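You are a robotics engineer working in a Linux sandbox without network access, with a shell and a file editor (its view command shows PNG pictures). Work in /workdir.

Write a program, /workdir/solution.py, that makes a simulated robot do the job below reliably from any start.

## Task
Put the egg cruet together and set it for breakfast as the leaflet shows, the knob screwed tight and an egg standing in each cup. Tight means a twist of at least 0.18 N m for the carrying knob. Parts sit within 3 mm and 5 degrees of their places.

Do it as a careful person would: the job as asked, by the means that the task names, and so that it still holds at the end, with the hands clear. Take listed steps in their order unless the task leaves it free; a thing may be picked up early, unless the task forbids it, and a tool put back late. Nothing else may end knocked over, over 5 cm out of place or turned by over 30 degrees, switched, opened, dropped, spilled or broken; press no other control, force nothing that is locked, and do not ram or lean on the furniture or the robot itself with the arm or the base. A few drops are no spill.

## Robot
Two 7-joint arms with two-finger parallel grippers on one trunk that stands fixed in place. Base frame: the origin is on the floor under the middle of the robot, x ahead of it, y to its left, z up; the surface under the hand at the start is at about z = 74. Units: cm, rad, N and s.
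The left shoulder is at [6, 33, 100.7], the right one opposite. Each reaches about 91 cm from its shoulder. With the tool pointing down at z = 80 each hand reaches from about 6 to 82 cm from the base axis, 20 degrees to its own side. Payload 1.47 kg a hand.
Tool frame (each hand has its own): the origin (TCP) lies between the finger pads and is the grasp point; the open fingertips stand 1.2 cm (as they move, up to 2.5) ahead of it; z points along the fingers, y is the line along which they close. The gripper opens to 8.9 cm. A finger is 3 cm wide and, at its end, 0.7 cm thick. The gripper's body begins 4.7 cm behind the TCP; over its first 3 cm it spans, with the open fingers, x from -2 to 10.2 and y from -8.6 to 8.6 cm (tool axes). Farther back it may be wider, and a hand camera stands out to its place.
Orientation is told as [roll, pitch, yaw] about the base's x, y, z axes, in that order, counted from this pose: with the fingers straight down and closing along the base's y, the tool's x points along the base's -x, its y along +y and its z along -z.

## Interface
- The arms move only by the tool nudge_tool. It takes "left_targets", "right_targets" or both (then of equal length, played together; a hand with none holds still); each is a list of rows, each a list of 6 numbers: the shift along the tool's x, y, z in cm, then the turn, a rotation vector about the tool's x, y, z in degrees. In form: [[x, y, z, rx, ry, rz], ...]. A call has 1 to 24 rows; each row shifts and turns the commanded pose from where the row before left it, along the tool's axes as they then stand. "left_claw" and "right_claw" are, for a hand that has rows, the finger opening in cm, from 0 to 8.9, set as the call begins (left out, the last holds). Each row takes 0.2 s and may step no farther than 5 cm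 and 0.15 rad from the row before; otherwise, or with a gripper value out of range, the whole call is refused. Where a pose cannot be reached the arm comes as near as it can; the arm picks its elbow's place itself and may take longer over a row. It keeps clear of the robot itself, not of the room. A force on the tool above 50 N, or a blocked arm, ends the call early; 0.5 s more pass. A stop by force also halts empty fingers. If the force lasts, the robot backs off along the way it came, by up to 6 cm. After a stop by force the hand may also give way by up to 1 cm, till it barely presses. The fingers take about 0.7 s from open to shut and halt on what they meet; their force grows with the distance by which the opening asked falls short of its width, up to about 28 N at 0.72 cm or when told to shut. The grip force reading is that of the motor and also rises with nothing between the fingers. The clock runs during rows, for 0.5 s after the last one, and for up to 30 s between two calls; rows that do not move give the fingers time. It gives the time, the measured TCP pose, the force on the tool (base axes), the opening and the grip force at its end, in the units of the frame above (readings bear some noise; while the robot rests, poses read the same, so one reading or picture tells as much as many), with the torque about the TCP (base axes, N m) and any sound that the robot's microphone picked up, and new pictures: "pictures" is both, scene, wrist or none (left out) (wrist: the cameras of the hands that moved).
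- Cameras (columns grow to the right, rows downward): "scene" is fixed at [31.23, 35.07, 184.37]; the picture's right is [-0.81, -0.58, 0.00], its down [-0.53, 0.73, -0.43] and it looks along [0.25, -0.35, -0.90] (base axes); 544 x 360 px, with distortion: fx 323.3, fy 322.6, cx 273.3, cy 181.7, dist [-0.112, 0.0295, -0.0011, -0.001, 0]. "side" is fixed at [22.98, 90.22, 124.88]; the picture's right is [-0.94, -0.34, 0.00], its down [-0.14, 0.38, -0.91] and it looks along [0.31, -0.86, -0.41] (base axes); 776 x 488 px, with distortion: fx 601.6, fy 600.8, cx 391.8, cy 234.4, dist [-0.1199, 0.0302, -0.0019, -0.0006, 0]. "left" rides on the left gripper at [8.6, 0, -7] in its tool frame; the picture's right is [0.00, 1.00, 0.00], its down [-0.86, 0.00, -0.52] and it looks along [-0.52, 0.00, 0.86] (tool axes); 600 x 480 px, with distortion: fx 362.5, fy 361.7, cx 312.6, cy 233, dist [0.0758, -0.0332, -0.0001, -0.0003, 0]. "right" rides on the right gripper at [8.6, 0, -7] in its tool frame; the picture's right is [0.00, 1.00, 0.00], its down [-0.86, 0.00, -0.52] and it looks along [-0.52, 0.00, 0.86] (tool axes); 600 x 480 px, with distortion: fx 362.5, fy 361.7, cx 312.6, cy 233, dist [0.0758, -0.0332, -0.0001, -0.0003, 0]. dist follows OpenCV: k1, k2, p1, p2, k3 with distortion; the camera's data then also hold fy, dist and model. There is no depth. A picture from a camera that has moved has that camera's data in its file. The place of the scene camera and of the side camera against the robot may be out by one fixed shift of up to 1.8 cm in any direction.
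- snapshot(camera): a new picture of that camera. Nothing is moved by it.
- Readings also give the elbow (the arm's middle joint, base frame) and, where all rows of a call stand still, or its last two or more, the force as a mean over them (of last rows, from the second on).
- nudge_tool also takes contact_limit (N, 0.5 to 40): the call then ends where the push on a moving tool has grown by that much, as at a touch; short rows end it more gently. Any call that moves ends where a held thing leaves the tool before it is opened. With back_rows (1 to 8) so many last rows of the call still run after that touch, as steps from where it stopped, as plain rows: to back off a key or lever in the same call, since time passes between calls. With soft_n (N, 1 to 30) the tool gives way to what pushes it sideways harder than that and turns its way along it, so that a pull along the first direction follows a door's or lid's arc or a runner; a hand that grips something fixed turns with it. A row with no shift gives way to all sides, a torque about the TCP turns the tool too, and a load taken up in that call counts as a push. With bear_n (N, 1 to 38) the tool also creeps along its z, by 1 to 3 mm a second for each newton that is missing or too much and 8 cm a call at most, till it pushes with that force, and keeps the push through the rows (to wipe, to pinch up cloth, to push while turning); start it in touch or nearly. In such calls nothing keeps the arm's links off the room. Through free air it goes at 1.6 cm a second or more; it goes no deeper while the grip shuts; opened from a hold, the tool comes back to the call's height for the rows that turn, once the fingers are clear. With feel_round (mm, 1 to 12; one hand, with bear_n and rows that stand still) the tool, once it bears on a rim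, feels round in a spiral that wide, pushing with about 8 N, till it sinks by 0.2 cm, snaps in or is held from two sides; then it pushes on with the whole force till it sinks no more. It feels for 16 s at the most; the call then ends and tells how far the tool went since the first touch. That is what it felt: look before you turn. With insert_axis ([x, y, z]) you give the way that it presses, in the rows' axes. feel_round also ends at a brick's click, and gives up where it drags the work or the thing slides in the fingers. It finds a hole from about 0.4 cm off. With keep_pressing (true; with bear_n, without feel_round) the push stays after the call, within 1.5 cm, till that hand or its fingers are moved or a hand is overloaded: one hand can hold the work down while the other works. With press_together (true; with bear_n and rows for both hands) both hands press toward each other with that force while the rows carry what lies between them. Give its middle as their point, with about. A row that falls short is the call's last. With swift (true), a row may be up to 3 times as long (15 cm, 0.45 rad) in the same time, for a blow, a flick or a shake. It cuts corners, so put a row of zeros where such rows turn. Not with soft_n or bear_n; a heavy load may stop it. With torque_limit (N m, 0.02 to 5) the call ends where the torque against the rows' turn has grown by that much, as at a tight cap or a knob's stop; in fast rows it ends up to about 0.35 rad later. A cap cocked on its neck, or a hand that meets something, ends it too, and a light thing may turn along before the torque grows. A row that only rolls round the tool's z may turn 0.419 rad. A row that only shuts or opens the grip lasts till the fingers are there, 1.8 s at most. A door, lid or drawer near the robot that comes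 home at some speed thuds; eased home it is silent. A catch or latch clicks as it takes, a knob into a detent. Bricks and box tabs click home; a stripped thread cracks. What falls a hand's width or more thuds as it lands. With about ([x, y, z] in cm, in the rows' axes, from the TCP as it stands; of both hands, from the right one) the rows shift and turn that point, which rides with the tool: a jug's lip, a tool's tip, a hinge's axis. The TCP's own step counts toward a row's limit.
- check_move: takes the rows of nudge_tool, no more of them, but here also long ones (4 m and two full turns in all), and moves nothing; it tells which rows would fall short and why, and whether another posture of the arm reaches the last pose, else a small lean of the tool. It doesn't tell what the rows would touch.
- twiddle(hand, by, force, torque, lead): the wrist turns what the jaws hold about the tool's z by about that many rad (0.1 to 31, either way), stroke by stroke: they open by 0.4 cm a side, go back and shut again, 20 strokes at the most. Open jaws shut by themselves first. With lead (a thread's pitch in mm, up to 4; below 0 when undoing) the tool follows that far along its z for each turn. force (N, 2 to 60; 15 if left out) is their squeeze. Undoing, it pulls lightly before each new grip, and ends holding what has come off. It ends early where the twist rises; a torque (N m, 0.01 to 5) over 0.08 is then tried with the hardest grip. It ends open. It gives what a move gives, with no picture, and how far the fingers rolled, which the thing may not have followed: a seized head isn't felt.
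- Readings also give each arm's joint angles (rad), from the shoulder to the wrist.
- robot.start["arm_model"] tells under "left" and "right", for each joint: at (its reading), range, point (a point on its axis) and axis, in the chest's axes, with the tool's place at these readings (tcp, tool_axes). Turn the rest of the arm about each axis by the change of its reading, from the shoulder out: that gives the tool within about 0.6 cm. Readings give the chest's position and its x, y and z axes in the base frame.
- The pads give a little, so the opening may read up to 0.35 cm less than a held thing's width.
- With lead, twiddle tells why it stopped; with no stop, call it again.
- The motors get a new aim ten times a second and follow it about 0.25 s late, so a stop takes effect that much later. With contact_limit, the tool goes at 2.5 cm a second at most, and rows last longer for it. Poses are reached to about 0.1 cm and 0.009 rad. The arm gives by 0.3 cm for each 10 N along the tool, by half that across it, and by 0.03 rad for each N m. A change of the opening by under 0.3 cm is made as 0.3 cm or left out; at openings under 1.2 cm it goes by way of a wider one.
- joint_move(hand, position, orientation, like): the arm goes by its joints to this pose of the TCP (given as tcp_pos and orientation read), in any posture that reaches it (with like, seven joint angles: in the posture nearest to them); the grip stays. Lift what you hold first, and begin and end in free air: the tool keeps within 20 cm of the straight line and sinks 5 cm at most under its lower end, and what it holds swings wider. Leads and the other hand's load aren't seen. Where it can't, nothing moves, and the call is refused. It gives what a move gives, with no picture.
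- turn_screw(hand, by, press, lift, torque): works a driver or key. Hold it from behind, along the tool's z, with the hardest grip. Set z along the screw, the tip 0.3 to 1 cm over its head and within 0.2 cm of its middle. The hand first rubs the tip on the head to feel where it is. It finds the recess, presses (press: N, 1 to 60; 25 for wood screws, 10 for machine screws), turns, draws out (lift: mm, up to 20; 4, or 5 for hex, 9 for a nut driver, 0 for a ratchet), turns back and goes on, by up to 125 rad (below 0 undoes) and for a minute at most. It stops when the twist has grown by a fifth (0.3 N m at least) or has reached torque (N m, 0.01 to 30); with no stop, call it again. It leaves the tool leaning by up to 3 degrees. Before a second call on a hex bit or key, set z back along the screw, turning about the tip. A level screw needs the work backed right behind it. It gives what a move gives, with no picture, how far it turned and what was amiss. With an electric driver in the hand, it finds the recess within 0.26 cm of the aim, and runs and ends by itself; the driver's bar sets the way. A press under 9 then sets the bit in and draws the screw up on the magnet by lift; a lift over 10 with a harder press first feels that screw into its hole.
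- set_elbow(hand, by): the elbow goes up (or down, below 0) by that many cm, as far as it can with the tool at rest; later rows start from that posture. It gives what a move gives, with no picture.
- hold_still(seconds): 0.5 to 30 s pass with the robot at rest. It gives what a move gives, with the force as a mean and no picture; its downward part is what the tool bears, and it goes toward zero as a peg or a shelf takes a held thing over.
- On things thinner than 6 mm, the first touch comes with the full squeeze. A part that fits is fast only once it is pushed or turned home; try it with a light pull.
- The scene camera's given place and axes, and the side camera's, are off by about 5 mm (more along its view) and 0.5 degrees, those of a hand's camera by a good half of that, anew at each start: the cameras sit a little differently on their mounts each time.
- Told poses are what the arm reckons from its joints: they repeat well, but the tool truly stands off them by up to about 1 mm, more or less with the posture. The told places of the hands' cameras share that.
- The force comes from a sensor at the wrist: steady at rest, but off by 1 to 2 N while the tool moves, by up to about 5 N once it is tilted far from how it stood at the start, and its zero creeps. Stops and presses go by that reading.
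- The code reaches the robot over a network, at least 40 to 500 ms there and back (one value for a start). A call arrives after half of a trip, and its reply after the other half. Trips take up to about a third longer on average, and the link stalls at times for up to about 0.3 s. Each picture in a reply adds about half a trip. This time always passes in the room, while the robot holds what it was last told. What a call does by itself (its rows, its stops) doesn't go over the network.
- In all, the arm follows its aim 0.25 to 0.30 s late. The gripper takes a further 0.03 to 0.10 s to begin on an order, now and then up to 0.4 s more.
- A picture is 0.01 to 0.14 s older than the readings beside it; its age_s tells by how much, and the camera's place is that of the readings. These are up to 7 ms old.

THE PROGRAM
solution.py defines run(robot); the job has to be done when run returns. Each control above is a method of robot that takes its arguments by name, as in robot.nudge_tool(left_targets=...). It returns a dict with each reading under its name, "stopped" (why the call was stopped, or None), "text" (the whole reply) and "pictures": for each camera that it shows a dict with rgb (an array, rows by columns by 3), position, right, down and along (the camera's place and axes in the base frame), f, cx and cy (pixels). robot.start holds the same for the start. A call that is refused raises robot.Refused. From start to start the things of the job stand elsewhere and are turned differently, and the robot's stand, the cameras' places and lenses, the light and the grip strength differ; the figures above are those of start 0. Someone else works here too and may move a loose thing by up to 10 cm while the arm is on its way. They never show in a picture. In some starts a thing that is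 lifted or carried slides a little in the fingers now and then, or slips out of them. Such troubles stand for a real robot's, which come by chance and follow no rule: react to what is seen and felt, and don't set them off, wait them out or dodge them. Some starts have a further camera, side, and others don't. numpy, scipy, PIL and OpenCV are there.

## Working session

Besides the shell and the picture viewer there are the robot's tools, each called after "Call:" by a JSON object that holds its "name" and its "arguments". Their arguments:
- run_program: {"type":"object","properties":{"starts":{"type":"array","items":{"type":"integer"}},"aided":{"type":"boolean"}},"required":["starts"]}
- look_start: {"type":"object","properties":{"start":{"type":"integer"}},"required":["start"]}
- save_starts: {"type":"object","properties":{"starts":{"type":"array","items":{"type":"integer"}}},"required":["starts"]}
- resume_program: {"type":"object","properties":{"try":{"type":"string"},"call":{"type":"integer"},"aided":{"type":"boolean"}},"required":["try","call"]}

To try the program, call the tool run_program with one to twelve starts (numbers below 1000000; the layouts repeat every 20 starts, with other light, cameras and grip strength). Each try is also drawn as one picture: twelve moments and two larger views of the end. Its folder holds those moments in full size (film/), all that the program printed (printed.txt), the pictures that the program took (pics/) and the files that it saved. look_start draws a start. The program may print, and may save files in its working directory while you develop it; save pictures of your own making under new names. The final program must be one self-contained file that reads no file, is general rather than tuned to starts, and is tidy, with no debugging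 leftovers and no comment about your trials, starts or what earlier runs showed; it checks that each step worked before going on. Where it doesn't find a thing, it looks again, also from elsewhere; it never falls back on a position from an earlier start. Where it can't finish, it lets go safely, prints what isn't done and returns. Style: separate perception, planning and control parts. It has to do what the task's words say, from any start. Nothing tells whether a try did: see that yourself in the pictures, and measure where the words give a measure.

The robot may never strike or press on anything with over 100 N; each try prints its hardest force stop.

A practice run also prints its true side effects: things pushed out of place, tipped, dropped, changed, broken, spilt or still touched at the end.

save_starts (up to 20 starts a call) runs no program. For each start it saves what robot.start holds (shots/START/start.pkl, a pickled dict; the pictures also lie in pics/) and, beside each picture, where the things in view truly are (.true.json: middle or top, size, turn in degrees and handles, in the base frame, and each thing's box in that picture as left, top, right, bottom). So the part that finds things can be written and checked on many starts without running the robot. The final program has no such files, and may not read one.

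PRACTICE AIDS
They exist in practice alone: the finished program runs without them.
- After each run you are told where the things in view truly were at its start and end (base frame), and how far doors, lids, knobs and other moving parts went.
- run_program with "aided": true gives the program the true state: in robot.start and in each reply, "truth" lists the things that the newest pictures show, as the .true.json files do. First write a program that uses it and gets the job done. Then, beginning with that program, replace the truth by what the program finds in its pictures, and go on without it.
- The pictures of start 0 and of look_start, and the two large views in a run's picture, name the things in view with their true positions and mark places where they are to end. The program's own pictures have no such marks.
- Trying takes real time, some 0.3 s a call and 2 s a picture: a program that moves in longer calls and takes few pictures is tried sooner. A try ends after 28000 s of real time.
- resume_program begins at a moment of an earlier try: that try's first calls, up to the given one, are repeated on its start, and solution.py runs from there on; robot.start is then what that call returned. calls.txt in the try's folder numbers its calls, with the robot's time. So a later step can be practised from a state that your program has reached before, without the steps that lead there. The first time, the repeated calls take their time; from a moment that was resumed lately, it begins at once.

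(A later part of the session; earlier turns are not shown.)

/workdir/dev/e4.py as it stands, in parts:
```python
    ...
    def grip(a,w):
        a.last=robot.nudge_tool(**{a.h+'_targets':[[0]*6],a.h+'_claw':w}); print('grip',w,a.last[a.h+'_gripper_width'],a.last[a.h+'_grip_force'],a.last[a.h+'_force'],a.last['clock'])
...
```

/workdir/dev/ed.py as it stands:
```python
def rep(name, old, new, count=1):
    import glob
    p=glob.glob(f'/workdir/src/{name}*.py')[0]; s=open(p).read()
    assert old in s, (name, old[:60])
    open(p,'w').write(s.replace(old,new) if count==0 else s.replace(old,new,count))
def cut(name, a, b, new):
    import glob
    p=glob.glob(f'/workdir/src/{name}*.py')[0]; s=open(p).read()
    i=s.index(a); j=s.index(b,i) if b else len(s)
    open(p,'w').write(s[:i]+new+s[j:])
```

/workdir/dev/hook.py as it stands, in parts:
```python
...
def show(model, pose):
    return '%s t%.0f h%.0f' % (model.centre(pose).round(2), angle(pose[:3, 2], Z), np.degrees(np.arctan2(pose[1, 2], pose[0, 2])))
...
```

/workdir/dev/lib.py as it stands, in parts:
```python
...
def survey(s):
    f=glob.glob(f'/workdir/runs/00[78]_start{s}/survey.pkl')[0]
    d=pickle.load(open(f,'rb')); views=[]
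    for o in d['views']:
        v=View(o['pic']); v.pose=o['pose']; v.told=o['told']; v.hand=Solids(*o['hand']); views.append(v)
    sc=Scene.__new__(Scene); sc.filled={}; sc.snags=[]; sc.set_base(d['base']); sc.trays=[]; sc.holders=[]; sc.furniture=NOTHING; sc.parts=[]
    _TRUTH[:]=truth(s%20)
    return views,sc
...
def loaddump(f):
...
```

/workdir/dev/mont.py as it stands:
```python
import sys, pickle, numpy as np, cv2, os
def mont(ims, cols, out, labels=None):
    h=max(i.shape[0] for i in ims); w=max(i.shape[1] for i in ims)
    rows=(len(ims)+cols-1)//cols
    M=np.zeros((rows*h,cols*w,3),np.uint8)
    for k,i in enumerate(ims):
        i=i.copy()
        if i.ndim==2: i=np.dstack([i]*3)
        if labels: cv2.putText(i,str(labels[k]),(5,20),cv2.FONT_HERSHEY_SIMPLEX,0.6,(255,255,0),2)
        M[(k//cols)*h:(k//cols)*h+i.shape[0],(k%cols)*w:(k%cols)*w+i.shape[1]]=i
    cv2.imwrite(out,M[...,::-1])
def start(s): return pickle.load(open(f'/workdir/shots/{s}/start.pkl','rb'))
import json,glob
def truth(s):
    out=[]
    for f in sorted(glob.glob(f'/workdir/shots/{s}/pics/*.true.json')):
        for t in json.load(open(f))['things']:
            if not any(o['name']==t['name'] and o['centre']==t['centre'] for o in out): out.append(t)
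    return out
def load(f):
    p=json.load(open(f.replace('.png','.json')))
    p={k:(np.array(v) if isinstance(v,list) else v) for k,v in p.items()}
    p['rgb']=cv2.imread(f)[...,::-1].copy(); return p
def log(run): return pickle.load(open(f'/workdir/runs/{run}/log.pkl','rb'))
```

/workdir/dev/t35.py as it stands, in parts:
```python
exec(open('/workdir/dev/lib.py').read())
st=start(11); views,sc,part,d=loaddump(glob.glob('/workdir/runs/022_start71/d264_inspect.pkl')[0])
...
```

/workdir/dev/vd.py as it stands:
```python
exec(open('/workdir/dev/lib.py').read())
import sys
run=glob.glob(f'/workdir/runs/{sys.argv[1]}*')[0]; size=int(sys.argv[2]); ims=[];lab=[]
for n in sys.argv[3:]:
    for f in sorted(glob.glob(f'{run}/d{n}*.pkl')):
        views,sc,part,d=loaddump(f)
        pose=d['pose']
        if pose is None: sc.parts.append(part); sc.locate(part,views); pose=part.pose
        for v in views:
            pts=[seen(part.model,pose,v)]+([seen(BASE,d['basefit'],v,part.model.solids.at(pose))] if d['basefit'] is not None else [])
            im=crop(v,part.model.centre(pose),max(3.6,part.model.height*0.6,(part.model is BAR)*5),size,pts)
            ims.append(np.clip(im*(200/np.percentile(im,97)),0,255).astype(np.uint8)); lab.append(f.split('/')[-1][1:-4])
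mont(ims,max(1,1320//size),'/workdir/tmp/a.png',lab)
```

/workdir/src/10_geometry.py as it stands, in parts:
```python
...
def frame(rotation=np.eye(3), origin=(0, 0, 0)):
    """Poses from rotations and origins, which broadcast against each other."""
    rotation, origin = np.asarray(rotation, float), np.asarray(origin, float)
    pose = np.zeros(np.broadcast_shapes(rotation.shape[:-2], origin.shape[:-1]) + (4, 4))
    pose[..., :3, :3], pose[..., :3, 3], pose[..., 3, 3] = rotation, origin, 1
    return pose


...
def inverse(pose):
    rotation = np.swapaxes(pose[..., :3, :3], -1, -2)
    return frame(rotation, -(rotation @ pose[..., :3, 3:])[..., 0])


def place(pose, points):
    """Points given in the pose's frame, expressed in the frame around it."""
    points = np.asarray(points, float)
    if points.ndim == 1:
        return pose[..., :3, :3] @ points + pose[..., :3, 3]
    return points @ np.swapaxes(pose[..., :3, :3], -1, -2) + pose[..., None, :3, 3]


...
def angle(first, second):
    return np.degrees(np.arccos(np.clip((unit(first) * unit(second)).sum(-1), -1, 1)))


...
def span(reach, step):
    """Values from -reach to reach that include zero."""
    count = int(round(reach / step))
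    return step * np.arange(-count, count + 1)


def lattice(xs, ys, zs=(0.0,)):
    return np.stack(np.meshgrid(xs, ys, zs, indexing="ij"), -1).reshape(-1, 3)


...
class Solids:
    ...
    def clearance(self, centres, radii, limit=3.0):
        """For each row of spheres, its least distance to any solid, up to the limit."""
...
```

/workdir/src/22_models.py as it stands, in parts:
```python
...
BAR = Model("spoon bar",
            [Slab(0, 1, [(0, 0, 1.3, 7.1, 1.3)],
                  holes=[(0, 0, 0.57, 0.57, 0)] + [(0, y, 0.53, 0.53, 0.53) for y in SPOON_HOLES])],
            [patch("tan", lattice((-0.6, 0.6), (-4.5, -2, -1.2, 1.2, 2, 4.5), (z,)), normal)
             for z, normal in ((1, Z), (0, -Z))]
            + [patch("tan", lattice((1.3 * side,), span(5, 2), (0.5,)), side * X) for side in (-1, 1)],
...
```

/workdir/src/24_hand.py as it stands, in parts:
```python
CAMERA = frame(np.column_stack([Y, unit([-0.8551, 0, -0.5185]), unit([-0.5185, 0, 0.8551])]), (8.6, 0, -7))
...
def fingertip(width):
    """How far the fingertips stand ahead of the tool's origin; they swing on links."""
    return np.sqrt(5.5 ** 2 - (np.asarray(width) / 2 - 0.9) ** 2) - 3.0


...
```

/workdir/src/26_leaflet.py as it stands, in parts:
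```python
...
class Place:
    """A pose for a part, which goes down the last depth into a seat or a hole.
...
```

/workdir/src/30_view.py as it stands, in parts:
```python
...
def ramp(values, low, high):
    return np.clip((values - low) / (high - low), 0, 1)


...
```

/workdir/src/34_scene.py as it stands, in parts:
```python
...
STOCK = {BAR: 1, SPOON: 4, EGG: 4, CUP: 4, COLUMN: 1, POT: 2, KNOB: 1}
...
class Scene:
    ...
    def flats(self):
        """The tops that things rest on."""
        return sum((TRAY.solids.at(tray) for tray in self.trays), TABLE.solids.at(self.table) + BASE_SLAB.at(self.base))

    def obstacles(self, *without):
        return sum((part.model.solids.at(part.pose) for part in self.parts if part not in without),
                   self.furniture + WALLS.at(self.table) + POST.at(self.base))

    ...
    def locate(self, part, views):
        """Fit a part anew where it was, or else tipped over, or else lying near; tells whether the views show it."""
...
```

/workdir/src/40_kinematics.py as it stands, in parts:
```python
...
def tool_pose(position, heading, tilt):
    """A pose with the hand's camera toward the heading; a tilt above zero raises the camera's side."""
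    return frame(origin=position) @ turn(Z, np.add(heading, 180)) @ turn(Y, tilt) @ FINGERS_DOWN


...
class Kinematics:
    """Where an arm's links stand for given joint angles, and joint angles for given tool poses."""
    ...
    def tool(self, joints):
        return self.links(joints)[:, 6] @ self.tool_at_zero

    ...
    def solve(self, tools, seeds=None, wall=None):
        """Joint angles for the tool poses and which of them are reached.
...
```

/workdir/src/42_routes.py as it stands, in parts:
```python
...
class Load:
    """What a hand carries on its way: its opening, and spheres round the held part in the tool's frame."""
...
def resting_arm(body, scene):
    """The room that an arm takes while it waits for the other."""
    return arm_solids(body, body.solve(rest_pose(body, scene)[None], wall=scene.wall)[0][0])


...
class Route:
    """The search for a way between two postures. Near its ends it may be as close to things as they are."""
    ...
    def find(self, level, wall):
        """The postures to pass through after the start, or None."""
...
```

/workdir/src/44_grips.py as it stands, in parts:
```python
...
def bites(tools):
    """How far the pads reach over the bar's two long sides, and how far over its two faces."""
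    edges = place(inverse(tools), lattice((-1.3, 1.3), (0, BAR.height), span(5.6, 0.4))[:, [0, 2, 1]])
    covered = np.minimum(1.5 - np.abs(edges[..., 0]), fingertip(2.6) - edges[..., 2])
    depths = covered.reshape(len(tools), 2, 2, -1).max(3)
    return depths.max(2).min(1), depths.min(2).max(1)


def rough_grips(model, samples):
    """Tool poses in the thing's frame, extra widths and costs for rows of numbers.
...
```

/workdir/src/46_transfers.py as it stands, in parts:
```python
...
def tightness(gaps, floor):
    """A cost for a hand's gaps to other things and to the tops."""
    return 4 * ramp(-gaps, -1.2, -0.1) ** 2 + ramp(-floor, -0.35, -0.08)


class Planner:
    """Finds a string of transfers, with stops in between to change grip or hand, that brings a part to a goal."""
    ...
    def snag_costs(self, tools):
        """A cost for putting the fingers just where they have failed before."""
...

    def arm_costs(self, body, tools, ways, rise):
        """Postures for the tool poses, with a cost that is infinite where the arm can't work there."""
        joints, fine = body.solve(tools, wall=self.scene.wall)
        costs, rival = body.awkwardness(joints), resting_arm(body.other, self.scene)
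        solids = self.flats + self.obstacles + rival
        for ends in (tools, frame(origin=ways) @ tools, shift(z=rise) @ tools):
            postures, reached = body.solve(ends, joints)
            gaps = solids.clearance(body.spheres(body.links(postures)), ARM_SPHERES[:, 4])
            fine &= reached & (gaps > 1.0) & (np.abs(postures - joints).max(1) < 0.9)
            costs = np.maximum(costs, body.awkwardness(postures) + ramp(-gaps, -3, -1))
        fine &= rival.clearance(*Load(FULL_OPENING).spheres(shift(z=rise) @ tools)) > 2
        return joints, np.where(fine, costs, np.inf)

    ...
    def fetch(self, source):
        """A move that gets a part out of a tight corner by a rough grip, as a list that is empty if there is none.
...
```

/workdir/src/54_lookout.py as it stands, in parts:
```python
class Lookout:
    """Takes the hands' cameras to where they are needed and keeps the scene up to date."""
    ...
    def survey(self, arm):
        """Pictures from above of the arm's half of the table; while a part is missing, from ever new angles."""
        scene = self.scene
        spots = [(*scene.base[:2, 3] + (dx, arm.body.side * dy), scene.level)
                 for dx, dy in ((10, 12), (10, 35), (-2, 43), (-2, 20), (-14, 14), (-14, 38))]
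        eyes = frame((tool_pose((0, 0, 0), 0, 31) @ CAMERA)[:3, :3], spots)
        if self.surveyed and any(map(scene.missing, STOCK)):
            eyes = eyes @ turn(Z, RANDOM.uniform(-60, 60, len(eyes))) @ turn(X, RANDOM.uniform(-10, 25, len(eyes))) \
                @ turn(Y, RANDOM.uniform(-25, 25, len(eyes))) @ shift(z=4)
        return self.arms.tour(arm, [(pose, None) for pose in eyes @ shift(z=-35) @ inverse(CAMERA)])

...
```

Call:
{"name": "run_program", "arguments": {"starts": [71,61,63,64,66,70]}}

```text
start 71: the program ran to its end; ended at 2507 s after 1052 calls; force stops 0; side effects: none; picture: runs/023_start71/film.png
truly, at the start (base frame, cm): wooden column middle [32.0, 32.5, 76.4], turned -71.0 degrees; spoon bar middle [71.6, 50.5, 75.3], turned 69.0 degrees; egg cup middle [57.0, 40.6, 77.1], turned 64.0 degrees; boiled egg middle [44.4, -24.2, 76.3], turned -73.0 degrees; egg cup middle [52.6, 32.6, 77.1], turned -174.0 degrees; boiled egg middle [44.8, -13.7, 76.8], turned 39.0 degrees; egg cup middle [62.2, 54.1, 76.1], turned 11.0 degrees; boiled egg middle [61.5, -7.7, 77.7], turned 11.0 degrees; egg cup middle [64.8, 35.1, 77.1], turned 151.0 degrees; boiled egg middle [65.7, -29.3, 77.7], turned 2.0 degrees; egg spoon middle [68.9, -10.5, 80.7], turned -90.0 degrees; egg spoon middle [68.9, -15.0, 80.7], turned -90.0 degrees; egg spoon middle [68.9, -19.5, 80.7], turned -90.0 degrees; egg spoon middle [68.9, -24.0, 80.7], turned -90.0 degrees; salt pot middle [76.1, -13.1, 76.7], turned -111.0 degrees; pepper pot middle [75.9, -8.3, 76.6], turned -175.0 degrees
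truly, at the end (base frame, cm): wooden column middle [58.4, 7.6, 78.1], turned -153.0 degrees; spoon bar middle [58.4, 7.5, 81.1], turned -90.0 degrees; egg cup middle [63.1, 11.1, 77.1], turned 53.0 degrees; boiled egg middle [53.7, 11.1, 79.7], turned 147.0 degrees; egg cup middle [53.6, 3.9, 77.1], turned 15.0 degrees; boiled egg middle [53.6, 3.9, 79.7], turned -160.0 degrees; egg cup middle [53.7, 11.1, 77.1], turned -103.0 degrees; boiled egg middle [63.0, 11.1, 79.7], turned 163.0 degrees; egg cup middle [63.1, 4.0, 77.1], turned 147.0 degrees; boiled egg middle [63.1, 4.0, 79.7], turned -12.0 degrees; egg spoon middle [58.4, 13.3, 80.7], turned -89.0 degrees; egg spoon middle [58.5, 4.3, 80.7], turned -89.0 degrees; egg spoon middle [58.4, 10.7, 80.7], turned 90.0 degrees; egg spoon middle [58.5, 1.6, 80.7], turned -89.0 degrees; salt pot middle [58.4, 16.5, 77.7], turned 131.0 degrees; pepper pot middle [58.5, -1.4, 77.7], turned -56.0 degrees
setback: the cup slipped out of the fingers
setback: the egg is no longer where it was
setback: the egg slipped out of the fingers
setback: there is no clear way
the cruet is put together and set

start 61: the program ran to its end; ended at 1619 s after 702 calls; force stops 0; side effects: none; picture: runs/023_start61/film.png
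truly, at the start (base frame, cm): wooden column middle [47.3, 27.9, 76.4], turned -55.0 degrees; spoon bar middle [77.8, 37.3, 75.4], turned 62.0 degrees; egg cup middle [59.4, 43.5, 77.1], turned -159.0 degrees; boiled egg middle [57.4, -17.0, 77.9], turned -90.0 degrees; egg cup middle [65.2, 20.6, 77.1], turned 151.0 degrees; boiled egg middle [48.6, -16.1, 76.8], turned 30.0 degrees; egg cup middle [66.4, 40.9, 77.1], turned -93.0 degrees; boiled egg middle [69.1, -17.7, 77.7], turned 171.0 degrees; egg cup middle [58.0, 31.5, 77.1], turned 134.0 degrees; boiled egg middle [75.9, -38.1, 77.7], turned 136.0 degrees; egg spoon middle [73.9, -15.5, 80.7], turned -90.0 degrees; egg spoon middle [73.9, -20.0, 80.7], turned -90.0 degrees; egg spoon middle [73.9, -24.5, 80.7], turned -90.0 degrees; egg spoon middle [73.9, -29.0, 80.7], turned -90.0 degrees; salt pot middle [57.3, -39.2, 77.7], turned 20.0 degrees; pepper pot middle [64.2, -35.2, 77.7], turned -132.0 degrees
truly, at the end (base frame, cm): wooden column middle [63.4, 2.6, 78.1], turned -46.0 degrees; spoon bar middle [63.4, 2.5, 81.1], turned -90.0 degrees; egg cup middle [68.1, -1.0, 77.1], turned 178.0 degrees; boiled egg middle [68.1, -1.0, 79.7], turned 54.0 degrees; egg cup middle [68.1, 6.1, 77.1], turned -1.0 degrees; boiled egg middle [68.1, 6.1, 79.7], turned -174.0 degrees; egg cup middle [58.8, 6.1, 77.1], turned -121.0 degrees; boiled egg middle [58.7, -1.0, 79.7], turned 167.0 degrees; egg cup middle [58.7, -1.0, 77.1], turned -51.0 degrees; boiled egg middle [58.8, 6.1, 79.7], turned 138.0 degrees; egg spoon middle [63.5, 8.2, 80.7], turned -90.0 degrees; egg spoon middle [63.3, -3.1, 80.7], turned -90.0 degrees; egg spoon middle [63.4, 5.8, 80.7], turned -90.0 degrees; egg spoon middle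 [63.5, -0.7, 80.7], turned -89.0 degrees; salt pot middle [63.4, 11.6, 77.7], turned 107.0 degrees; pepper pot middle [63.5, -6.5, 77.7], turned 146.0 degrees
the cruet is put together and set

start 63: the program ran to its end; ended at 2688 s after 1286 calls; force stops 0; side effects: none; picture: runs/023_start63/film.png
truly, at the start (base frame, cm): wooden column middle [46.5, 25.0, 76.4], turned 48.0 degrees; spoon bar middle [78.5, 43.9, 74.5], turned -89.0 degrees; egg cup middle [63.2, 45.4, 77.1], turned -67.0 degrees; boiled egg middle [49.4, -29.9, 76.8], turned 75.0 degrees; egg cup middle [62.9, 21.8, 77.1], turned 28.0 degrees; boiled egg middle [48.1, -18.6, 76.2], turned 109.0 degrees; egg cup middle [73.6, 32.9, 77.1], turned -31.0 degrees; boiled egg middle [60.6, -33.1, 77.7], turned -42.0 degrees; egg cup middle [75.5, 15.1, 76.0], turned 169.0 degrees; boiled egg middle [53.2, -39.3, 77.7], turned -58.0 degrees; egg spoon middle [73.9, -15.5, 80.7], turned -90.0 degrees; egg spoon middle [73.9, -20.0, 80.7], turned -90.0 degrees; egg spoon middle [73.9, -24.5, 80.7], turned -90.0 degrees; egg spoon middle [73.9, -29.0, 80.7], turned -90.0 degrees; salt pot middle [77.5, -29.6, 77.7], turned 95.0 degrees; pepper pot middle [69.0, -23.7, 77.7], turned 31.0 degrees
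truly, at the end (base frame, cm): wooden column middle [63.3, 2.6, 78.1], turned 56.0 degrees; spoon bar middle [63.4, 2.6, 81.1], turned -90.0 degrees; egg cup middle [58.8, -1.0, 77.1], turned 105.0 degrees; boiled egg middle [58.8, -1.0, 79.7], turned 84.0 degrees; egg cup middle [68.2, -1.0, 77.1], turned -152.0 degrees; boiled egg middle [58.6, 6.2, 79.7], turned 25.0 degrees; egg cup middle [68.0, 6.2, 77.1], turned 13.0 degrees; boiled egg middle [68.0, 6.2, 79.7], turned -26.0 degrees; egg cup middle [58.6, 6.2, 77.1], turned -175.0 degrees; boiled egg middle [68.1, -1.1, 79.7], turned 109.0 degrees; egg spoon middle [63.4, 8.4, 80.7], turned -90.0 degrees; egg spoon middle [63.4, -3.3, 80.7], turned -89.0 degrees; egg spoon middle [63.2, 5.8, 80.7], turned -90.0 degrees; egg spoon middle [63.5, -0.5, 80.7], turned -89.0 degrees; salt pot middle [63.4, 11.5, 77.7], turned 160.0 degrees; pepper pot middle [63.3, -6.4, 77.7], turned -62.0 degrees
setback: the spoon bar slipped out of the fingers
setback: the spoon bar slipped out of the fingers
setback: the spoon bar slipped out of the fingers
setback: the spoon bar slipped out of the fingers
setback: the spoon bar is not where it was
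setback: the spoon bar is not where it was
setback: the pot is not where it was
the cruet is put together and set

start 64: the program ran to its end; ended at 2184 s after 1035 calls; force stops 0; side effects: none; picture: runs/023_start64/film.png
truly, at the start (base frame, cm): wooden column middle [46.9, 24.1, 76.4], turned -103.0 degrees; spoon bar middle [73.6, 42.0, 75.4], turned 87.0 degrees; egg cup middle [59.2, 41.7, 77.1], turned -88.0 degrees; boiled egg middle [48.7, -24.1, 76.8], turned 27.0 degrees; egg cup middle [65.4, 26.6, 77.1], turned 19.0 degrees; boiled egg middle [50.5, -35.1, 76.8], turned -169.0 degrees; egg cup middle [67.7, 42.0, 77.1], turned -88.0 degrees; boiled egg middle [60.6, -14.0, 77.7], turned -157.0 degrees; egg cup middle [67.9, 33.5, 77.1], turned -88.0 degrees; boiled egg middle [69.1, -25.5, 77.7], turned 171.0 degrees; egg spoon middle [73.9, -15.5, 80.7], turned -90.0 degrees; egg spoon middle [73.9, -20.0, 80.7], turned -90.0 degrees; egg spoon middle [73.9, -24.5, 80.7], turned -90.0 degrees; egg spoon middle [73.9, -29.0, 80.7], turned -90.0 degrees; salt pot middle [58.9, -38.6, 77.7], turned 136.0 degrees; pepper pot middle [81.8, -31.1, 75.4], turned 89.0 degrees
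truly, at the end (base frame, cm): wooden column middle [63.3, 2.6, 78.1], turned -91.0 degrees; spoon bar middle [63.4, 2.5, 81.1], turned -90.0 degrees; egg cup middle [68.1, -1.0, 77.1], turned 72.0 degrees; boiled egg middle [58.8, 6.1, 79.7], turned 25.0 degrees; egg cup middle [58.8, 6.1, 77.1], turned 18.0 degrees; boiled egg middle [58.7, -1.1, 79.7], turned -147.0 degrees; egg cup middle [68.1, 6.1, 77.1], turned -88.0 degrees; boiled egg middle [68.1, -1.0, 79.7], turned -16.0 degrees; egg cup middle [58.7, -1.1, 77.1], turned 88.0 degrees; boiled egg middle [68.1, 6.1, 79.7], turned -158.0 degrees; egg spoon middle [63.3, -3.2, 80.7], turned -90.0 degrees; egg spoon middle [63.5, 5.8, 80.7], turned -91.0 degrees; egg spoon middle [63.5, -0.6, 80.7], turned -90.0 degrees; egg spoon middle [63.4, 8.2, 80.7], turned -92.0 degrees; salt pot middle [63.4, 11.6, 77.7], turned -149.0 degrees; pepper pot middle [63.4, -6.4, 77.7], turned 174.0 degrees
setback: the spoon doesn't go into its place
setback: there is no way to bring the spoon to its place
setback: the fingers met something on the way to the spoon
the cruet is put together and set

start 66: the program ran to its end; ended at 2008 s after 756 calls; force stops 0; side effects: none; picture: runs/023_start66/film.png
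truly, at the start (base frame, cm): wooden column middle [48.9, 28.4, 75.2], turned -91.0 degrees; spoon bar middle [77.0, 40.5, 75.4], turned 37.0 degrees; egg cup middle [57.4, 45.0, 77.1], turned -90.0 degrees; boiled egg middle [49.3, -21.6, 76.8], turned 2.0 degrees; egg cup middle [64.8, 26.8, 77.1], turned -170.0 degrees; boiled egg middle [49.4, -5.4, 76.8], turned 118.0 degrees; egg cup middle [65.9, 45.0, 77.1], turned -90.0 degrees; boiled egg middle [63.8, -16.3, 77.7], turned 153.0 degrees; egg cup middle [65.9, 36.5, 77.1], turned -90.0 degrees; boiled egg middle [71.8, -20.2, 77.5], turned -97.0 degrees; egg spoon middle [75.7, -9.4, 80.7], turned -92.0 degrees; egg spoon middle [75.6, -13.9, 80.7], turned -92.0 degrees; egg spoon middle [75.4, -18.4, 80.7], turned -92.0 degrees; egg spoon middle [75.2, -22.9, 80.7], turned -92.0 degrees; salt pot middle [64.7, -29.2, 77.7], turned -16.0 degrees; pepper pot middle [75.5, -31.9, 77.7], turned -137.0 degrees
truly, at the end (base frame, cm): wooden column middle [63.4, 7.6, 78.1], turned -58.0 degrees; spoon bar middle [63.4, 7.5, 81.1], turned 90.0 degrees; egg cup middle [58.7, 11.1, 77.1], turned -114.0 degrees; boiled egg middle [58.7, 3.9, 79.7], turned -4.0 degrees; egg cup middle [68.2, 3.9, 77.1], turned -172.0 degrees; boiled egg middle [68.2, 3.9, 79.7], turned 142.0 degrees; egg cup middle [58.7, 3.9, 77.1], turned 95.0 degrees; boiled egg middle [68.1, 11.1, 79.7], turned -144.0 degrees; egg cup middle [68.1, 11.1, 77.1], turned -86.0 degrees; boiled egg middle [58.8, 11.1, 79.7], turned -110.0 degrees; egg spoon middle [63.5, 13.3, 80.7], turned -90.0 degrees; egg spoon middle [63.3, 1.8, 80.7], turned -90.0 degrees; egg spoon middle [63.4, 10.9, 80.7], turned -90.0 degrees; egg spoon middle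 [63.4, 4.3, 80.7], turned -91.0 degrees; salt pot middle [63.3, 16.6, 77.7], turned -55.0 degrees; pepper pot middle [63.4, -1.5, 77.7], turned -96.0 degrees
the cruet is put together and set

start 70: the program ran to its end; ended at 1443 s after 655 calls; force stops 0; side effects: none; picture: runs/023_start70/film.png
truly, at the start (base frame, cm): wooden column middle [40.7, 31.4, 76.4], turned -19.0 degrees; spoon bar middle [72.4, 48.6, 75.2], turned -88.0 degrees; egg cup middle [53.1, 57.5, 76.0], turned 172.0 degrees; boiled egg middle [41.4, -22.5, 76.2], turned 60.0 degrees; egg cup middle [54.1, 39.2, 77.1], turned -167.0 degrees; boiled egg middle [44.5, 1.9, 76.8], turned 179.0 degrees; egg cup middle [61.2, 45.2, 77.1], turned -168.0 degrees; boiled egg middle [60.3, -5.9, 77.7], turned 35.0 degrees; egg cup middle [62.0, 33.5, 77.1], turned 91.0 degrees; boiled egg middle [60.7, -18.1, 77.7], turned 178.0 degrees; egg spoon middle [65.2, -5.2, 80.7], turned -85.0 degrees; egg spoon middle [65.6, -9.6, 80.7], turned -85.0 degrees; egg spoon middle [66.0, -14.1, 80.7], turned -85.0 degrees; egg spoon middle [66.4, -18.6, 80.7], turned -85.0 degrees; salt pot middle [63.7, -24.3, 77.7], turned -37.0 degrees; pepper pot middle [64.3, -33.2, 75.4], turned -177.0 degrees
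truly, at the end (base frame, cm): wooden column middle [58.4, 12.5, 78.1], turned -22.0 degrees; spoon bar middle [58.4, 12.5, 81.1], turned 90.0 degrees; egg cup middle [53.7, 16.1, 77.1], turned 60.0 degrees; boiled egg middle [53.7, 16.1, 79.7], turned -93.0 degrees; egg cup middle [63.1, 16.1, 77.1], turned -152.0 degrees; boiled egg middle [63.2, 8.9, 79.7], turned -157.0 degrees; egg cup middle [53.7, 8.9, 77.1], turned 10.0 degrees; boiled egg middle [63.2, 16.1, 79.7], turned 49.0 degrees; egg cup middle [63.2, 8.9, 77.1], turned 94.0 degrees; boiled egg middle [53.8, 8.9, 79.7], turned -176.0 degrees; egg spoon middle [58.5, 15.7, 80.7], turned -90.0 degrees; egg spoon middle [58.4, 9.2, 80.7], turned 91.0 degrees; egg spoon middle [58.3, 6.7, 80.7], turned -90.0 degrees; egg spoon middle [58.3, 18.4, 80.7], turned 93.0 degrees; salt pot middle [58.4, 21.4, 77.7], turned -96.0 degrees; pepper pot middle [58.4, 3.5, 77.7], turned 42.0 degrees
the cruet is put together and set
```

```bash
cd /workdir; W=165 dev/lg 023_start63 85 760 | awk '/plan knob/{exit} {print}' | grep -v "] aim\|aim $\|tipped\|drift\|locate cup\|locate egg\|locate pot\|locate spoon \[" | tail -62
```

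```text
361 locate knob [57.75 33.85 76.35] t85 h67 q 0.56 1.00 2.0 
361 gone []
367 locate spoon bar [76.85 44.59 74.55] t0 h16 q 0.78 0.89 2.0 ERR [-1.65 0.69 0.05] tt 0
367 plan spoon bar ['L:4.2(t12>0)@t999 fetch']
369 ready [0.02 -0.03 -0.] q 0.86 1.00 1.0 opening 5.58
373 askew 2.59 [0.64 0.6 8.76] q 0.74 1.00 0.4 [76.24 44.69 79.52] t1 h-59 ERR [-2.26 0.79 5.02] tt 0
373 free_hand there is no way to put the spoon bar down
374 >> joint_move stopped : the held thing left the tool | 
374 SLIP 2.59 0.00 [76.45 48.34 88.61]
374 TROUBLE the spoon bar slipped out of the fingers
375 LOOK AGAIN
386 no route left [0.43 -0.45 0.01 2.6 -0.44 0.53 0.78] [-0.2 -0.57 -0.02 2.71 0.22 0.48 -0.39] [45.72 40.73 98.62]
386 tour there is no clear way
415 no route right [0.52 -0.34 0.05 2.5 -0.51 0.57 0.95] [-0.06 -0.61 -0.01 2.75 0.07 0.47 -0.12] [45.72 -35.27 98.62]
415 tour there is no clear way
441 locate spoon bar [74.66 45.24 75.95] t54 h7 q 0.55 1.00 2.0 ERR [-3.84 1.34 1.45] tt 0
447 near [75.62 39.3 77.61] t19 h-90 0.11
459 locate knob [57.16 33.32 76.35] t85 h68 q 0.53 1.00 2.0 
459 gone [('cup', '[73.02 33.16 77.2] t0 h-121')]
465 near [73.98 46.4 75.35] t90 h-173 0.39
465 locate spoon bar [73.9 45.79 75.6] t87 h7 q 0.37 1.00 2.0 ERR [-4.6 1.89 1.1] tt 0
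465 TROUBLE the spoon bar is not where it was
466 LOOK AGAIN
477 no route left [0.43 -0.45 0.02 2.6 -0.44 0.54 0.78] [-0.2 -0.57 -0.02 2.71 0.22 0.48 -0.39] [45.71 40.74 98.62]
477 tour there is no clear way
506 no route right [0.52 -0.34 0.06 2.5 -0.51 0.57 0.95] [-0.06 -0.61 -0.01 2.75 0.06 0.47 -0.12] [45.71 -35.26 98.62]
506 tour there is no clear way
532 locate spoon bar [74.62 46.34 74.97] t29 h7 q 0.81 1.00 2.0 ERR [-3.88 2.44 0.47] tt 0
532 gone []
538 near [74.56 46.29 74.55] t0 h-4 0.35
538 locate spoon bar [74.62 46.34 74.97] t29 h7 q 0.00 0.00 0.0 ERR [-3.88 2.44 0.47] tt 0
538 TROUBLE the spoon bar is not where it was
539 LOOK AGAIN
550 no route left [0.43 -0.45 0.02 2.6 -0.44 0.53 0.78] [-0.2 -0.57 -0.02 2.71 0.22 0.48 -0.39] [45.72 40.74 98.62]
550 tour there is no clear way
579 no route right [0.52 -0.34 0.05 2.5 -0.5 0.57 0.94] [-0.06 -0.61 -0.01 2.75 0.06 0.47 -0.12] [45.72 -35.26 98.62]
579 tour there is no clear way
597 gone []
605 near [74.56 46.09 74.73] t4 h12 0.40
605 locate spoon bar [74.58 46.08 74.7] t4 h15 q 0.45 0.83 2.0 ERR [-3.92 2.18 0.2] tt 0
605 plan spoon bar ['L:2.0(t5>0)@t999 fetch']
610 ready [-0.04 0.11 0.] q 0.53 1.00 1.0 opening 5.16
614 askew 1.00 [0.25 81.45 81.55] q 0.90 1.00 0.3 [74.48 46.25 80.04] t85 h6 ERR [-4.02 2.35 5.54] tt 0
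614 free_hand there is no way to put the spoon bar down
624 locate spoon bar [48.59 13.78 75.36] t90 h6 q 0.82 1.00 2.0 ERR [-29.91 -30.12 0.86] tt 0
624 plan spoon bar ['R:2.4(t2>0)@t999 fetch']
627 ready [0.03 -0.04 -0.] q 0.83 1.00 1.0 opening 3.50
631 askew 1.00 [0.27 1.39 1.96] q 0.93 1.00 0.4 [48.62 13.56 80.11] t90 h5 ERR [-29.88 -30.34 5.61] tt 0
631 way down [48.34 -6.26 75.42] t58 h180 2.00
633 follow spoon bar [0.31 0. 0.02 0.31 0. 0.02] [-0.1 -0.82 0.01] q 0.94 0.45 still 0.92 was 0.93 
633 aim ERR [-30.17 -50.14 5.95] tt 0
635 lowered [-0.04 0.02 -0.06] [-0.3 -0.2 0.3] 1.00
642 locate spoon bar [48.97 -6.06 74.55] t0 h163 q 0.70 1.00 2.0 ERR [-29.53 -49.96 0.05] tt 0
642 plan spoon bar ['L:0.0+0.5+1.1(t0>0)']
645 ready [-0. -0.01 -0.] q 0.83 0.91 1.0 opening 5.00
648 held 2.55 [0.02 0. 0.] q 0.73 0.38 0.8 ERR [-29.57 -49.97 0.09] tt 0
652 follow spoon bar [0.08 -0.01 -0.07 0.07 -0.01 -0.07] [0.19 0.23 -0.01] q 0.80 0.78 still 0.74 was 0.76 
652 aim ERR [-15.16 -41.19 11.58] tt 0
654 lowered [-0.03 0.02 0.01] [-0.5 1.2 0.1] 2.55
662 locate spoon bar [63.31 2.8 81.13] t0 h-169 q 0.80 0.99 2.0 ERR [-15.19 -41.1 6.63] tt 0
662 deviation spoon bar [0.05 0.02 0.5] [-0.03 0.04 -0.]
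666 locate knob [57.15 33.32 76.35] t85 h68 q 0.51 1.00 2.0 
```

```bash
cd /workdir; n=$(grep -m1 "untwiddled" runs/023_start66/log.txt | sed 's/^\[\([0-9]*\).*/\1/'); W=150 dev/lg 023_start66 $((n+1)) $((n+70)) | awk '/plan cup 1/{exit} {print}' | grep -v "aim $\|drift\|>> twiddle None" | head -24
```

```text
215 untwiddled [63.39 7.32 87.86] [-0.1 0.6 0.] [-0.11 -0.01 -0.01] 4.10
216 >> twiddle it has come off its thread and is still held | fingers rolled: -10.647 | strokes: 4
216 untwiddled [63.47 7.29 88.57] [0.3 0.4 -0.9] [-0.09 0.06 0.01] 2.77
221 askew 2.77 [0.11 2.19 2.19] q 0.66 1.00 0.9 [63.53 7.36 90.62] t2 h-165 
221 way down [48.27 5.79 76.84] t0 h0 0.07
223 follow knob [0. 0. 0. -0.01 0. 0.] [-0. 0.07 0.] q 0.70 0.85 still 0.70 was 0.66 
225 lowered [0.03 -0.04 0.05] [0. 0.3 -0.2] 2.77
232 locate knob [48.33 5.81 76.84] t0 h-9 q 0.68 1.00 2.0 
232 plan knob ['L:0.0+0.0+0.0(t0>0)']
234 ready [-0.02 -0.02 0.] q 0.53 1.00 1.0 opening 5.20
237 held 2.81 [0.01 0. -0.] q 0.60 1.00 0.9 
240 follow knob [-0.01 -0. 0. -0.01 0.01 0.] [0.08 -0. 0.] q 0.68 0.85 still 0.69 was 0.63 
242 lowered [-0.04 0.02 0.58] [-0.2 0.4 -0.2] 2.81
243 twiddled [63.38 7.34 88.03] [-0.1 0.1 -0.2] [-0.03 0. 0.] 4.22
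244 twiddled [63.31 7.31 87.94] [-0.1 0.1 -0.4] [-0.05 0. 0.01] 4.14
245 >> twiddle the twist at the wrist rose to the torque asked for | fingers rolled: 7.557 | strokes: 5
245 twiddled [63.37 7.28 87.85] [0.2 0.5 -0.3] [-0.11 0.03 -0.02] 4.14
253 locate knob [63.31 7.34 84.42] t0 h-63 q 0.65 0.97 2.0 
253 deviation knob [0.01 0.1 0.1] [0. -0.01 0.]
258 locate cup [64.72 26.56 77.13] t0 h-88 q 0.67 0.97 2.0 ERR [-0.08 -0.24 0.03] tt 0
```

```bash
cd /workdir; W=165 dev/lg 023_start63 78 360 | grep -v "] aim\|aim $\|tipped\|drift\|locate cup\|locate egg\|locate pot\|locate spoon \[\|no route\|tour there\|near \[" | head -48; grep -h "no route" runs/023_start{71,64,66,70,61}/log.txt runs/022*/log.txt| sed 's/  */ /g' | cut -c1-150 | head
```

```text
81 locate knob [57.8 34.24 76.35] t85 h68 q 0.59 1.00 2.0 
94 locate column [46.44 25.18 76.5] t0 h34 q 0.76 0.92 2.0 ERR [-0.06 0.18 0.1] tt 0
94 plan column ['L:0.0+0.0+0.1(t0>0)']
96 ready [-0. 0.03 0.] q 0.64 1.00 1.0 opening 4.80
99 held 2.41 [-0.02 0. 0.] q 0.55 1.00 0.9 ERR [-0.06 0.23 0.05] tt 0
102 follow column [0.01 0.01 -0.01 0.01 -0.01 -0.01] [-0.21 -0.04 -0.] q 0.66 0.91 still 0.65 was 0.60 
102 aim ERR [16.86 -22.26 11.23] tt 0
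105 lowered [-0.03 0.03 1.06] [0. -0.3 -0.8] 2.41
106 pushed [-0.07 -0.01 -0.05] [1.3 -1.7 1.5]
113 locate column [63.34 2.78 78.18] t0 h38 q 0.68 1.00 1.8 ERR [16.84 -22.22 1.78] tt 0
113 deviation column [0.03 0.05 0.05] [-0.01 0.03 -0.]
120 locate spoon bar [78.35 44.12 74.55] t0 h96 q 0.82 1.00 2.0 ERR [-0.15 0.22 0.05] tt 0
120 plan spoon bar ['L:4.9(t32>0)@t999 fetch']
125 ready [0.02 0.02 -0.] q 0.89 1.00 1.0 opening 5.42
128 >> 5 : the held thing left the tool | 
128 SLIP 2.85 0.00 [78.04 47.88 78.18]
128 TROUBLE the spoon bar slipped out of the fingers
129 LOOK AGAIN
195 locate spoon bar [77.78 44.22 74.55] t0 h58 q 0.82 0.89 2.0 ERR [-0.72 0.32 0.05] tt 0
195 gone []
201 locate spoon bar [77.83 44.23 74.55] t0 h69 q 0.81 0.89 2.0 ERR [-0.67 0.33 0.05] tt 0
201 plan spoon bar ['L:4.5(t36>0)@t999 fetch']
205 ready [-0.02 -0.04 -0.] q 0.89 1.00 0.8 opening 6.02
208 >> 5 : the held thing left the tool | 
208 SLIP 2.89 0.85 [77.44 46.99 79.09]
208 TROUBLE the spoon bar slipped out of the fingers
209 LOOK AGAIN
267 gone []
275 locate spoon bar [77.46 44.43 74.55] t0 h31 q 0.81 0.90 2.0 ERR [-1.04 0.53 0.05] tt 0
275 plan spoon bar ['L:4.3(t22>0)@t999 fetch']
277 ready [0.05 0.01 -0.] q 0.90 1.00 1.0 opening 5.92
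280 >> 3 : the held thing left the tool | 
280 SLIP 2.66 0.00 [77.38 47.3 77.85]
280 TROUBLE the spoon bar slipped out of the fingers
281 LOOK AGAIN
347 locate spoon bar [76.87 44.58 74.55] t0 h49 q 0.80 0.89 2.0 ERR [-1.63 0.68 0.05] tt 0
[73 134 2] no route right [ 0.71 -0.36 0.06 2.5 -0.57 0.69 1.16] [ 0.08 -0.84 0.01 2.87 -0.07 0.57 0.14] [ 40.88 -30.41 98.57]
[310 823 69] no route right [ 0.71 -0.36 0.06 2.5 -0.56 0.68 1.16] [ 0.08 -0.84 0.01 2.87 -0.07 0.57 0.14] [ 40.83 -30.44 98.59]
[443 1124 103] no route right [ 0.71 -0.36 0.06 2.5 -0.56 0.68 1.16] [ 0.08 -0.84 0.01 2.87 -0.07 0.57 0.14] [ 40.86 -30.42 98.59]
[520 1314 132] no route right [ 0.72 -0.36 0.06 2.5 -0.56 0.69 1.16] [ 0.08 -0.84 0.01 2.87 -0.07 0.57 0.14] [ 40.86 -30.47 98.59]
[639 1589 170] no route right [ 0.09 -0.47 -0.01 2.34 0. 1.27 0.08] [-1.45 -1.86 1.35 2.85 -1.18 -1.58 -0.96] [ 38.9 -24.85 83.02]
[649 1608 171] no route right [ 0.71 -0.36 0.06 2.5 -0.56 0.68 1.16] [ 0.08 -0.84 0.01 2.87 -0.07 0.57 0.14] [ 40.87 -30.39 98.59]
[36 57 1] no route left [ 0.43 -0.44 0.02 2.6 -0.43 0.53 0.78] [-0.19 -0.57 -0.02 2.72 0.21 0.48 -0.38] [45.71 40.57 98.58]
[69 107 2] no route right [ 0.52 -0.34 0.05 2.5 -0.5 0.58 0.94] [-0.06 -0.61 -0.01 2.75 0.07 0.46 -0.12] [ 45.71 -35.43 98.58]
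[597 1338 105] no route right [ 0.52 -0.34 0.05 2.5 -0.5 0.58 0.94] [-0.06 -0.61 -0.01 2.75 0.07 0.46 -0.12] [ 45.7 -35.39 98.6 ]
[626 1386 105] no route left [ 0.44 -0.45 0.01 2.6 -0.44 0.53 0.78] [-0.19 -0.57 -0.02 2.72 0.22 0.48 -0.38] [45.7 40.61 98.6 ]
```

```bash
cd /workdir/dev; grep -c "no route" ../runs/023*/log.txt; cat > t36.py <<'EOF'
exec(open('/workdir/dev/lib.py').read())
st=start(3); views,sc,part,d=loaddump(glob.glob('/workdir/runs/023_start63/d120_inspect.pkl')[0])
L,R=Kinematics(st,'left'),Kinematics(st,'right'); L.other,R.other=R,L
a=np.array([0.43,-0.45,0.01,2.6,-0.44,0.53,0.78]); b=np.array([-0.2,-0.57,-0.02,2.71,0.22,0.48,-0.39])
for name,s in (('flats',sc.flats()),('obst',sc.obstacles()),('arm',resting_arm(R,sc))):
    print(name,Route(L,a,b,Load(8.9),s).end_gaps.ravel())
r=Route(L,a,b,Load(8.9),sc.flats()+sc.obstacles()+resting_arm(R,sc)); print(r.find(sc.level,sc.wall))
EOF
python t36.py; grep -n -A12 "def clearance" ../src/10*.py; grep -n "REFUSED" ../runs/023_start63/log.txt | head -3 | cut -c1-250
```

```text
../runs/023_start61/log.txt:2
../runs/023_start63/log.txt:16
../runs/023_start64/log.txt:8
../runs/023_start66/log.txt:1
../runs/023_start70/log.txt:3
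../runs/023_start71/log.txt:6
flats [3. 3. 3. 3.]
obst [3.    3.    3.    0.436]
arm [3. 3. 3. 3.]
[[-0.2  -0.57 -0.02  2.71  0.22  0.48 -0.39]]
114:    def clearance(self, centres, radii, limit=3.0):
115-        """For each row of spheres, its least distance to any solid, up to the limit."""
116-        middles = centres.mean(1)
117-        extents = (np.linalg.norm(centres - middles[:, None], axis=2) + radii).max(1)
118-        least = np.full(len(centres), limit)
119-        for index, near in enumerate(self.distances(middles) < extents + limit):
120-            if near.any():
121-                gaps = self[[index]].distances(centres[near]).reshape(near.sum(), -1) - radii
122-                least[near] = np.minimum(least[near], gaps.min(1))
123-        return least
124-
125-    def block(self, points, eye):
126-        """Which of the points are hidden from the eye."""
```

```bash
cd /workdir/dev; cat > t37.py <<'EOF'
exec(open('/workdir/dev/lib.py').read())
import sys
def dbg(*a): pass
st=start(3)
L,R=Kinematics(st,'left'),Kinematics(st,'right'); L.other,R.other=R,L
for f in sys.argv[1:]:
    views,sc,part,d=loaddump(glob.glob('/workdir/runs/'+f+'_inspect.pkl')[0]); sc.parts.append(part); sc.locate(part,views)
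    pl=Planner(sc,[L,R],part); t=pl.fetch(Place(BAR,part.pose))
    print(f,show(BAR,part.pose),'long axis',part.pose[:3,1].round(2),'tray',(inverse(sc.trays[0])@part.pose)[:2,3].round(1))
    for s in t:
        g=s.grip.tool; y=g[:3,1]*np.sign(g[0,1]); tips=place(s.pick.tool,[[0,k*1.4,fingertip(2.8)] for k in (-1,1)])[:,2]-part.pose[2,3]
        print('  cost %.1f'%s.pick.cost,'roll %.0f skew %.0f tilt %.0f'%(np.degrees(np.arctan2(y[2],y[0])),np.degrees(np.arcsin(y[1])),angle(s.pick.tool[:3,2],-Z)),'along %.1f'%g[1,3],'bites',np.ravel(bites(g[None])).round(2),'tips',tips.round(2))
EOF
python t37.py 023_start63/d120 023_start63/d201 023_start63/d275 023_start63/d367; python vd.py 023_start63 440 125 373 >/dev/null; ls ../runs/023_start63/ | grep -E "d(12|20|27|37)"
```

```text
023_start63/d120 [78.35 44.12 74.55] t0 h96 long axis [ 0.03 -1.    0.  ] tray [14.3 11.3]
  cost 5.0 roll -2 skew -21 tilt 28 along -3.3 bites [ 0.62 -0.09] tips [0.77 0.86]
023_start63/d201 [77.83 44.23 74.55] t0 h69 long axis [ 0.06 -1.    0.  ] tray [13.8 11.4]
  cost 4.6 roll -1 skew -18 tilt 39 along -3.2 bites [ 0.63 -0.05] tips [0.98 1.03]
023_start63/d275 [77.46 44.43 74.55] t0 h31 long axis [ 0.07 -1.    0.  ] tray [13.5 11.6]
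  cost 4.4 roll -1 skew -15 tilt 28 along -3.5 bites [ 0.6  -0.11] tips [0.85 0.89]
023_start63/d367 [76.85 44.59 74.55] t0 h16 long axis [ 0.07 -1.    0.  ] tray [12.8 11.8]
  cost 4.3 roll -3 skew -14 tilt 16 along -3.4 bites [ 0.61 -0.14] tips [0.63 0.5 ]
d120_inspect.pkl
d1212_inspect.pkl
d1218_inspect.pkl
d1223_ready.pkl
d1226_held.pkl
d1231_aim.pkl
d1246_inspect.pkl
d125_ready.pkl
d201_inspect.pkl
d205_ready.pkl
d275_inspect.pkl
d277_ready.pkl
d373_held.pkl
```

View /workdir/tmp/a.png

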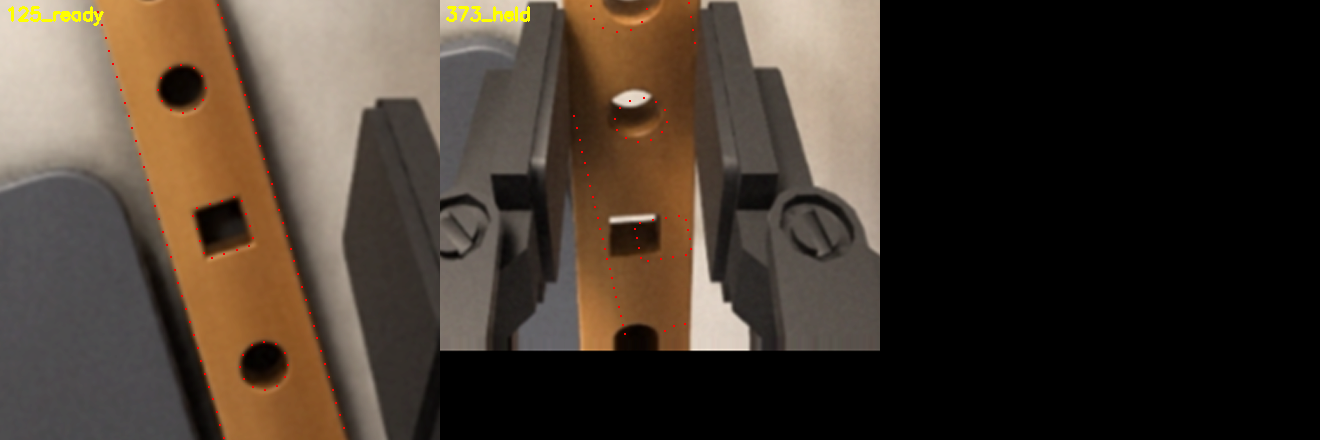

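```bash
cd /workdir/dev; cat > e44.py <<'EOF'
from ed import *
rep('46','''        costs[rows] += tightness(gaps, floor) + self.snag_costs(tools[rows]) \\
            + 20 * (np.minimum(gaps, floor) < 0.1) + 20 * overlap
''','''        costs[rows] += tightness(gaps, floor) + self.snag_costs(tools[rows]) \\
            + 20 * (np.minimum(gaps, floor) < 0.1) + 20 * overlap
        if self.model is BAR and len(rows):
            costs[rows] += self.jam_costs(source.pose, tools[rows], samples[rows, :6])
''')
rep('46','''    def arm_costs(self''','''    def jam_costs(self, pose, tools, samples):
        """A cost for skewed grips on the bar that can't swing it square, since it would run into something."""
        squared = tools @ inverse(rough_grips(BAR, samples * [1, 1, 0, 1, 1, 1])[0])
        rim = lattice((-1.2, 1.2), span(6.4, 1.6), (0.5,))
        gaps = (self.scene.flats() + self.obstacles).clearance(place(np.vstack([squared, [pose]]), rim), 0 * rim[:, 0])
        return 8 * ramp(min(gaps[-1], 0) - gaps[:-1], 0.05, 0.35)

    def arm_costs(self''')
rep('54','''        spots = [(*scene.base[:2, 3] + (dx, arm.body.side * dy), scene.level)
                 for dx, dy in ((10, 12), (10, 35), (-2, 43), (-2, 20), (-14, 14), (-14, 38))]
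        eyes = frame((tool_pose((0, 0, 0), 0, 31) @ CAMERA)[:3, :3], spots)
''','''        spots = [(*scene.base[:2, 3] + (dx, arm.body.side * dy), scene.level)
                 for dx, dy in ((10, 12), (10, 35), (-2, 43), (-2, 20), (-14, 14), (-14, 38))]
        eyes = frame((tool_pose((0, 0, 0), 0, (31, 31, 31, 31, 31, 22)) @ CAMERA)[:, :3, :3], spots)
''')
EOF
python e44.py; sed -n 100,113p ../src/10*.py; python t37.py 023_start63/d120 023_start63/d201 023_start63/d275 2>&1 | tail -8; cat > t38.py <<'EOF'
exec(open('/workdir/dev/lib.py').read())
def dbg(*a): pass
for run,s in (('023_start63',3),('023_start71',11),('023_start70',10),('022_start62',2),('023_start66',6)):
    st=start(s); views,sc,part,d=loaddump(sorted(glob.glob(f'/workdir/runs/{run}/d1*_inspect.pkl'))[0])
    for m in STOCK: STOCK[m]=sum(p.model is m for p in sc.parts)
    class A:
        def tour(s,arm,stops):
            P=np.array([p for p,_ in stops]); J,ok=arm.body.solve(P,wall=sc.wall)
            print(run,arm.body.side,ok.astype(int),Route(arm.body,J[0],J[0],Load(8.9),sc.obstacles()+sc.flats()).gaps(J).min(0).round(1))
    class R: pass
    for hand in ('left','right'):
        arm=R(); arm.body=Kinematics(st,hand); a=A(); a.scene=sc; Lookout(a).survey(arm)
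EOF
python t38.py
```

```text
    def to_local(self, points):
        return (points - self.poses[:, None, :3, 3]) @ self.poses[:, :3, :3]

    def local_distances(self, local):
        beyond, rounding = np.abs(local) - self.halves[:, None], self.roundings[:, None]
        x, y, z = beyond[..., 0] + rounding, beyond[..., 1] + rounding, beyond[..., 2]
        side = np.sqrt(np.maximum(x, 0) ** 2 + np.maximum(y, 0) ** 2) + np.minimum(np.maximum(x, y), 0) - rounding
        return np.sqrt(np.maximum(side, 0) ** 2 + np.maximum(z, 0) ** 2) + np.minimum(np.maximum(side, z), 0)

    def distances(self, points):
        """The signed distance of each solid (rows) to each point (columns)."""
        return self.local_distances(self.to_local(np.reshape(points, (-1, 3))))

023_start63/d120 [78.35 44.12 74.55] t0 h96 long axis [ 0.03 -1.    0.  ] tray [14.3 11.3]
  cost 9.2 roll -6 skew 0 tilt 9 along -4.7 bites [ 0.49 -0.18] tips [0.64 0.34]
023_start63/d201 [77.83 44.23 74.55] t0 h69 long axis [ 0.06 -1.    0.  ] tray [13.8 11.4]
  cost 6.6 roll -5 skew 0 tilt 6 along -4.4 bites [ 0.59 -0.16] tips [0.47 0.24]
023_start63/d275 [77.46 44.43 74.55] t0 h31 long axis [ 0.07 -1.    0.  ] tray [13.5 11.6]
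  cost 5.1 roll -3 skew -14 tilt 16 along -3.8 bites [ 0.6  -0.16] tips [0.65 0.51]
023_start63 1 [1 1 1 1 1 1] [3. 3. 3. 3. 3. 3.]
023_start63 -1 [1 1 1 1 1 1] [3. 3. 3. 3. 3. 3.]
023_start71 1 [1 1 1 1 1 1] [3.  3.  3.  3.  2.3 3. ]
023_start71 -1 [1 1 1 1 1 1] [3. 3. 3. 3. 3. 3.]
023_start70 1 [1 1 1 1 1 1] [ 3.   3.   3.   3.  -0.1  3. ]
023_start70 -1 [1 1 1 1 1 1] [3. 3. 3. 3. 3. 3.]
022_start62 1 [1 1 1 1 1 1] [3. 3. 3. 3. 3. 3.]
022_start62 -1 [1 1 1 1 1 1] [3. 3. 3. 3. 3. 3.]
023_start66 1 [1 1 1 1 1 1] [3. 3. 3. 3. 2. 3.]
023_start66 -1 [1 1 1 1 1 1] [3. 3. 3. 3. 3. 3.]
```

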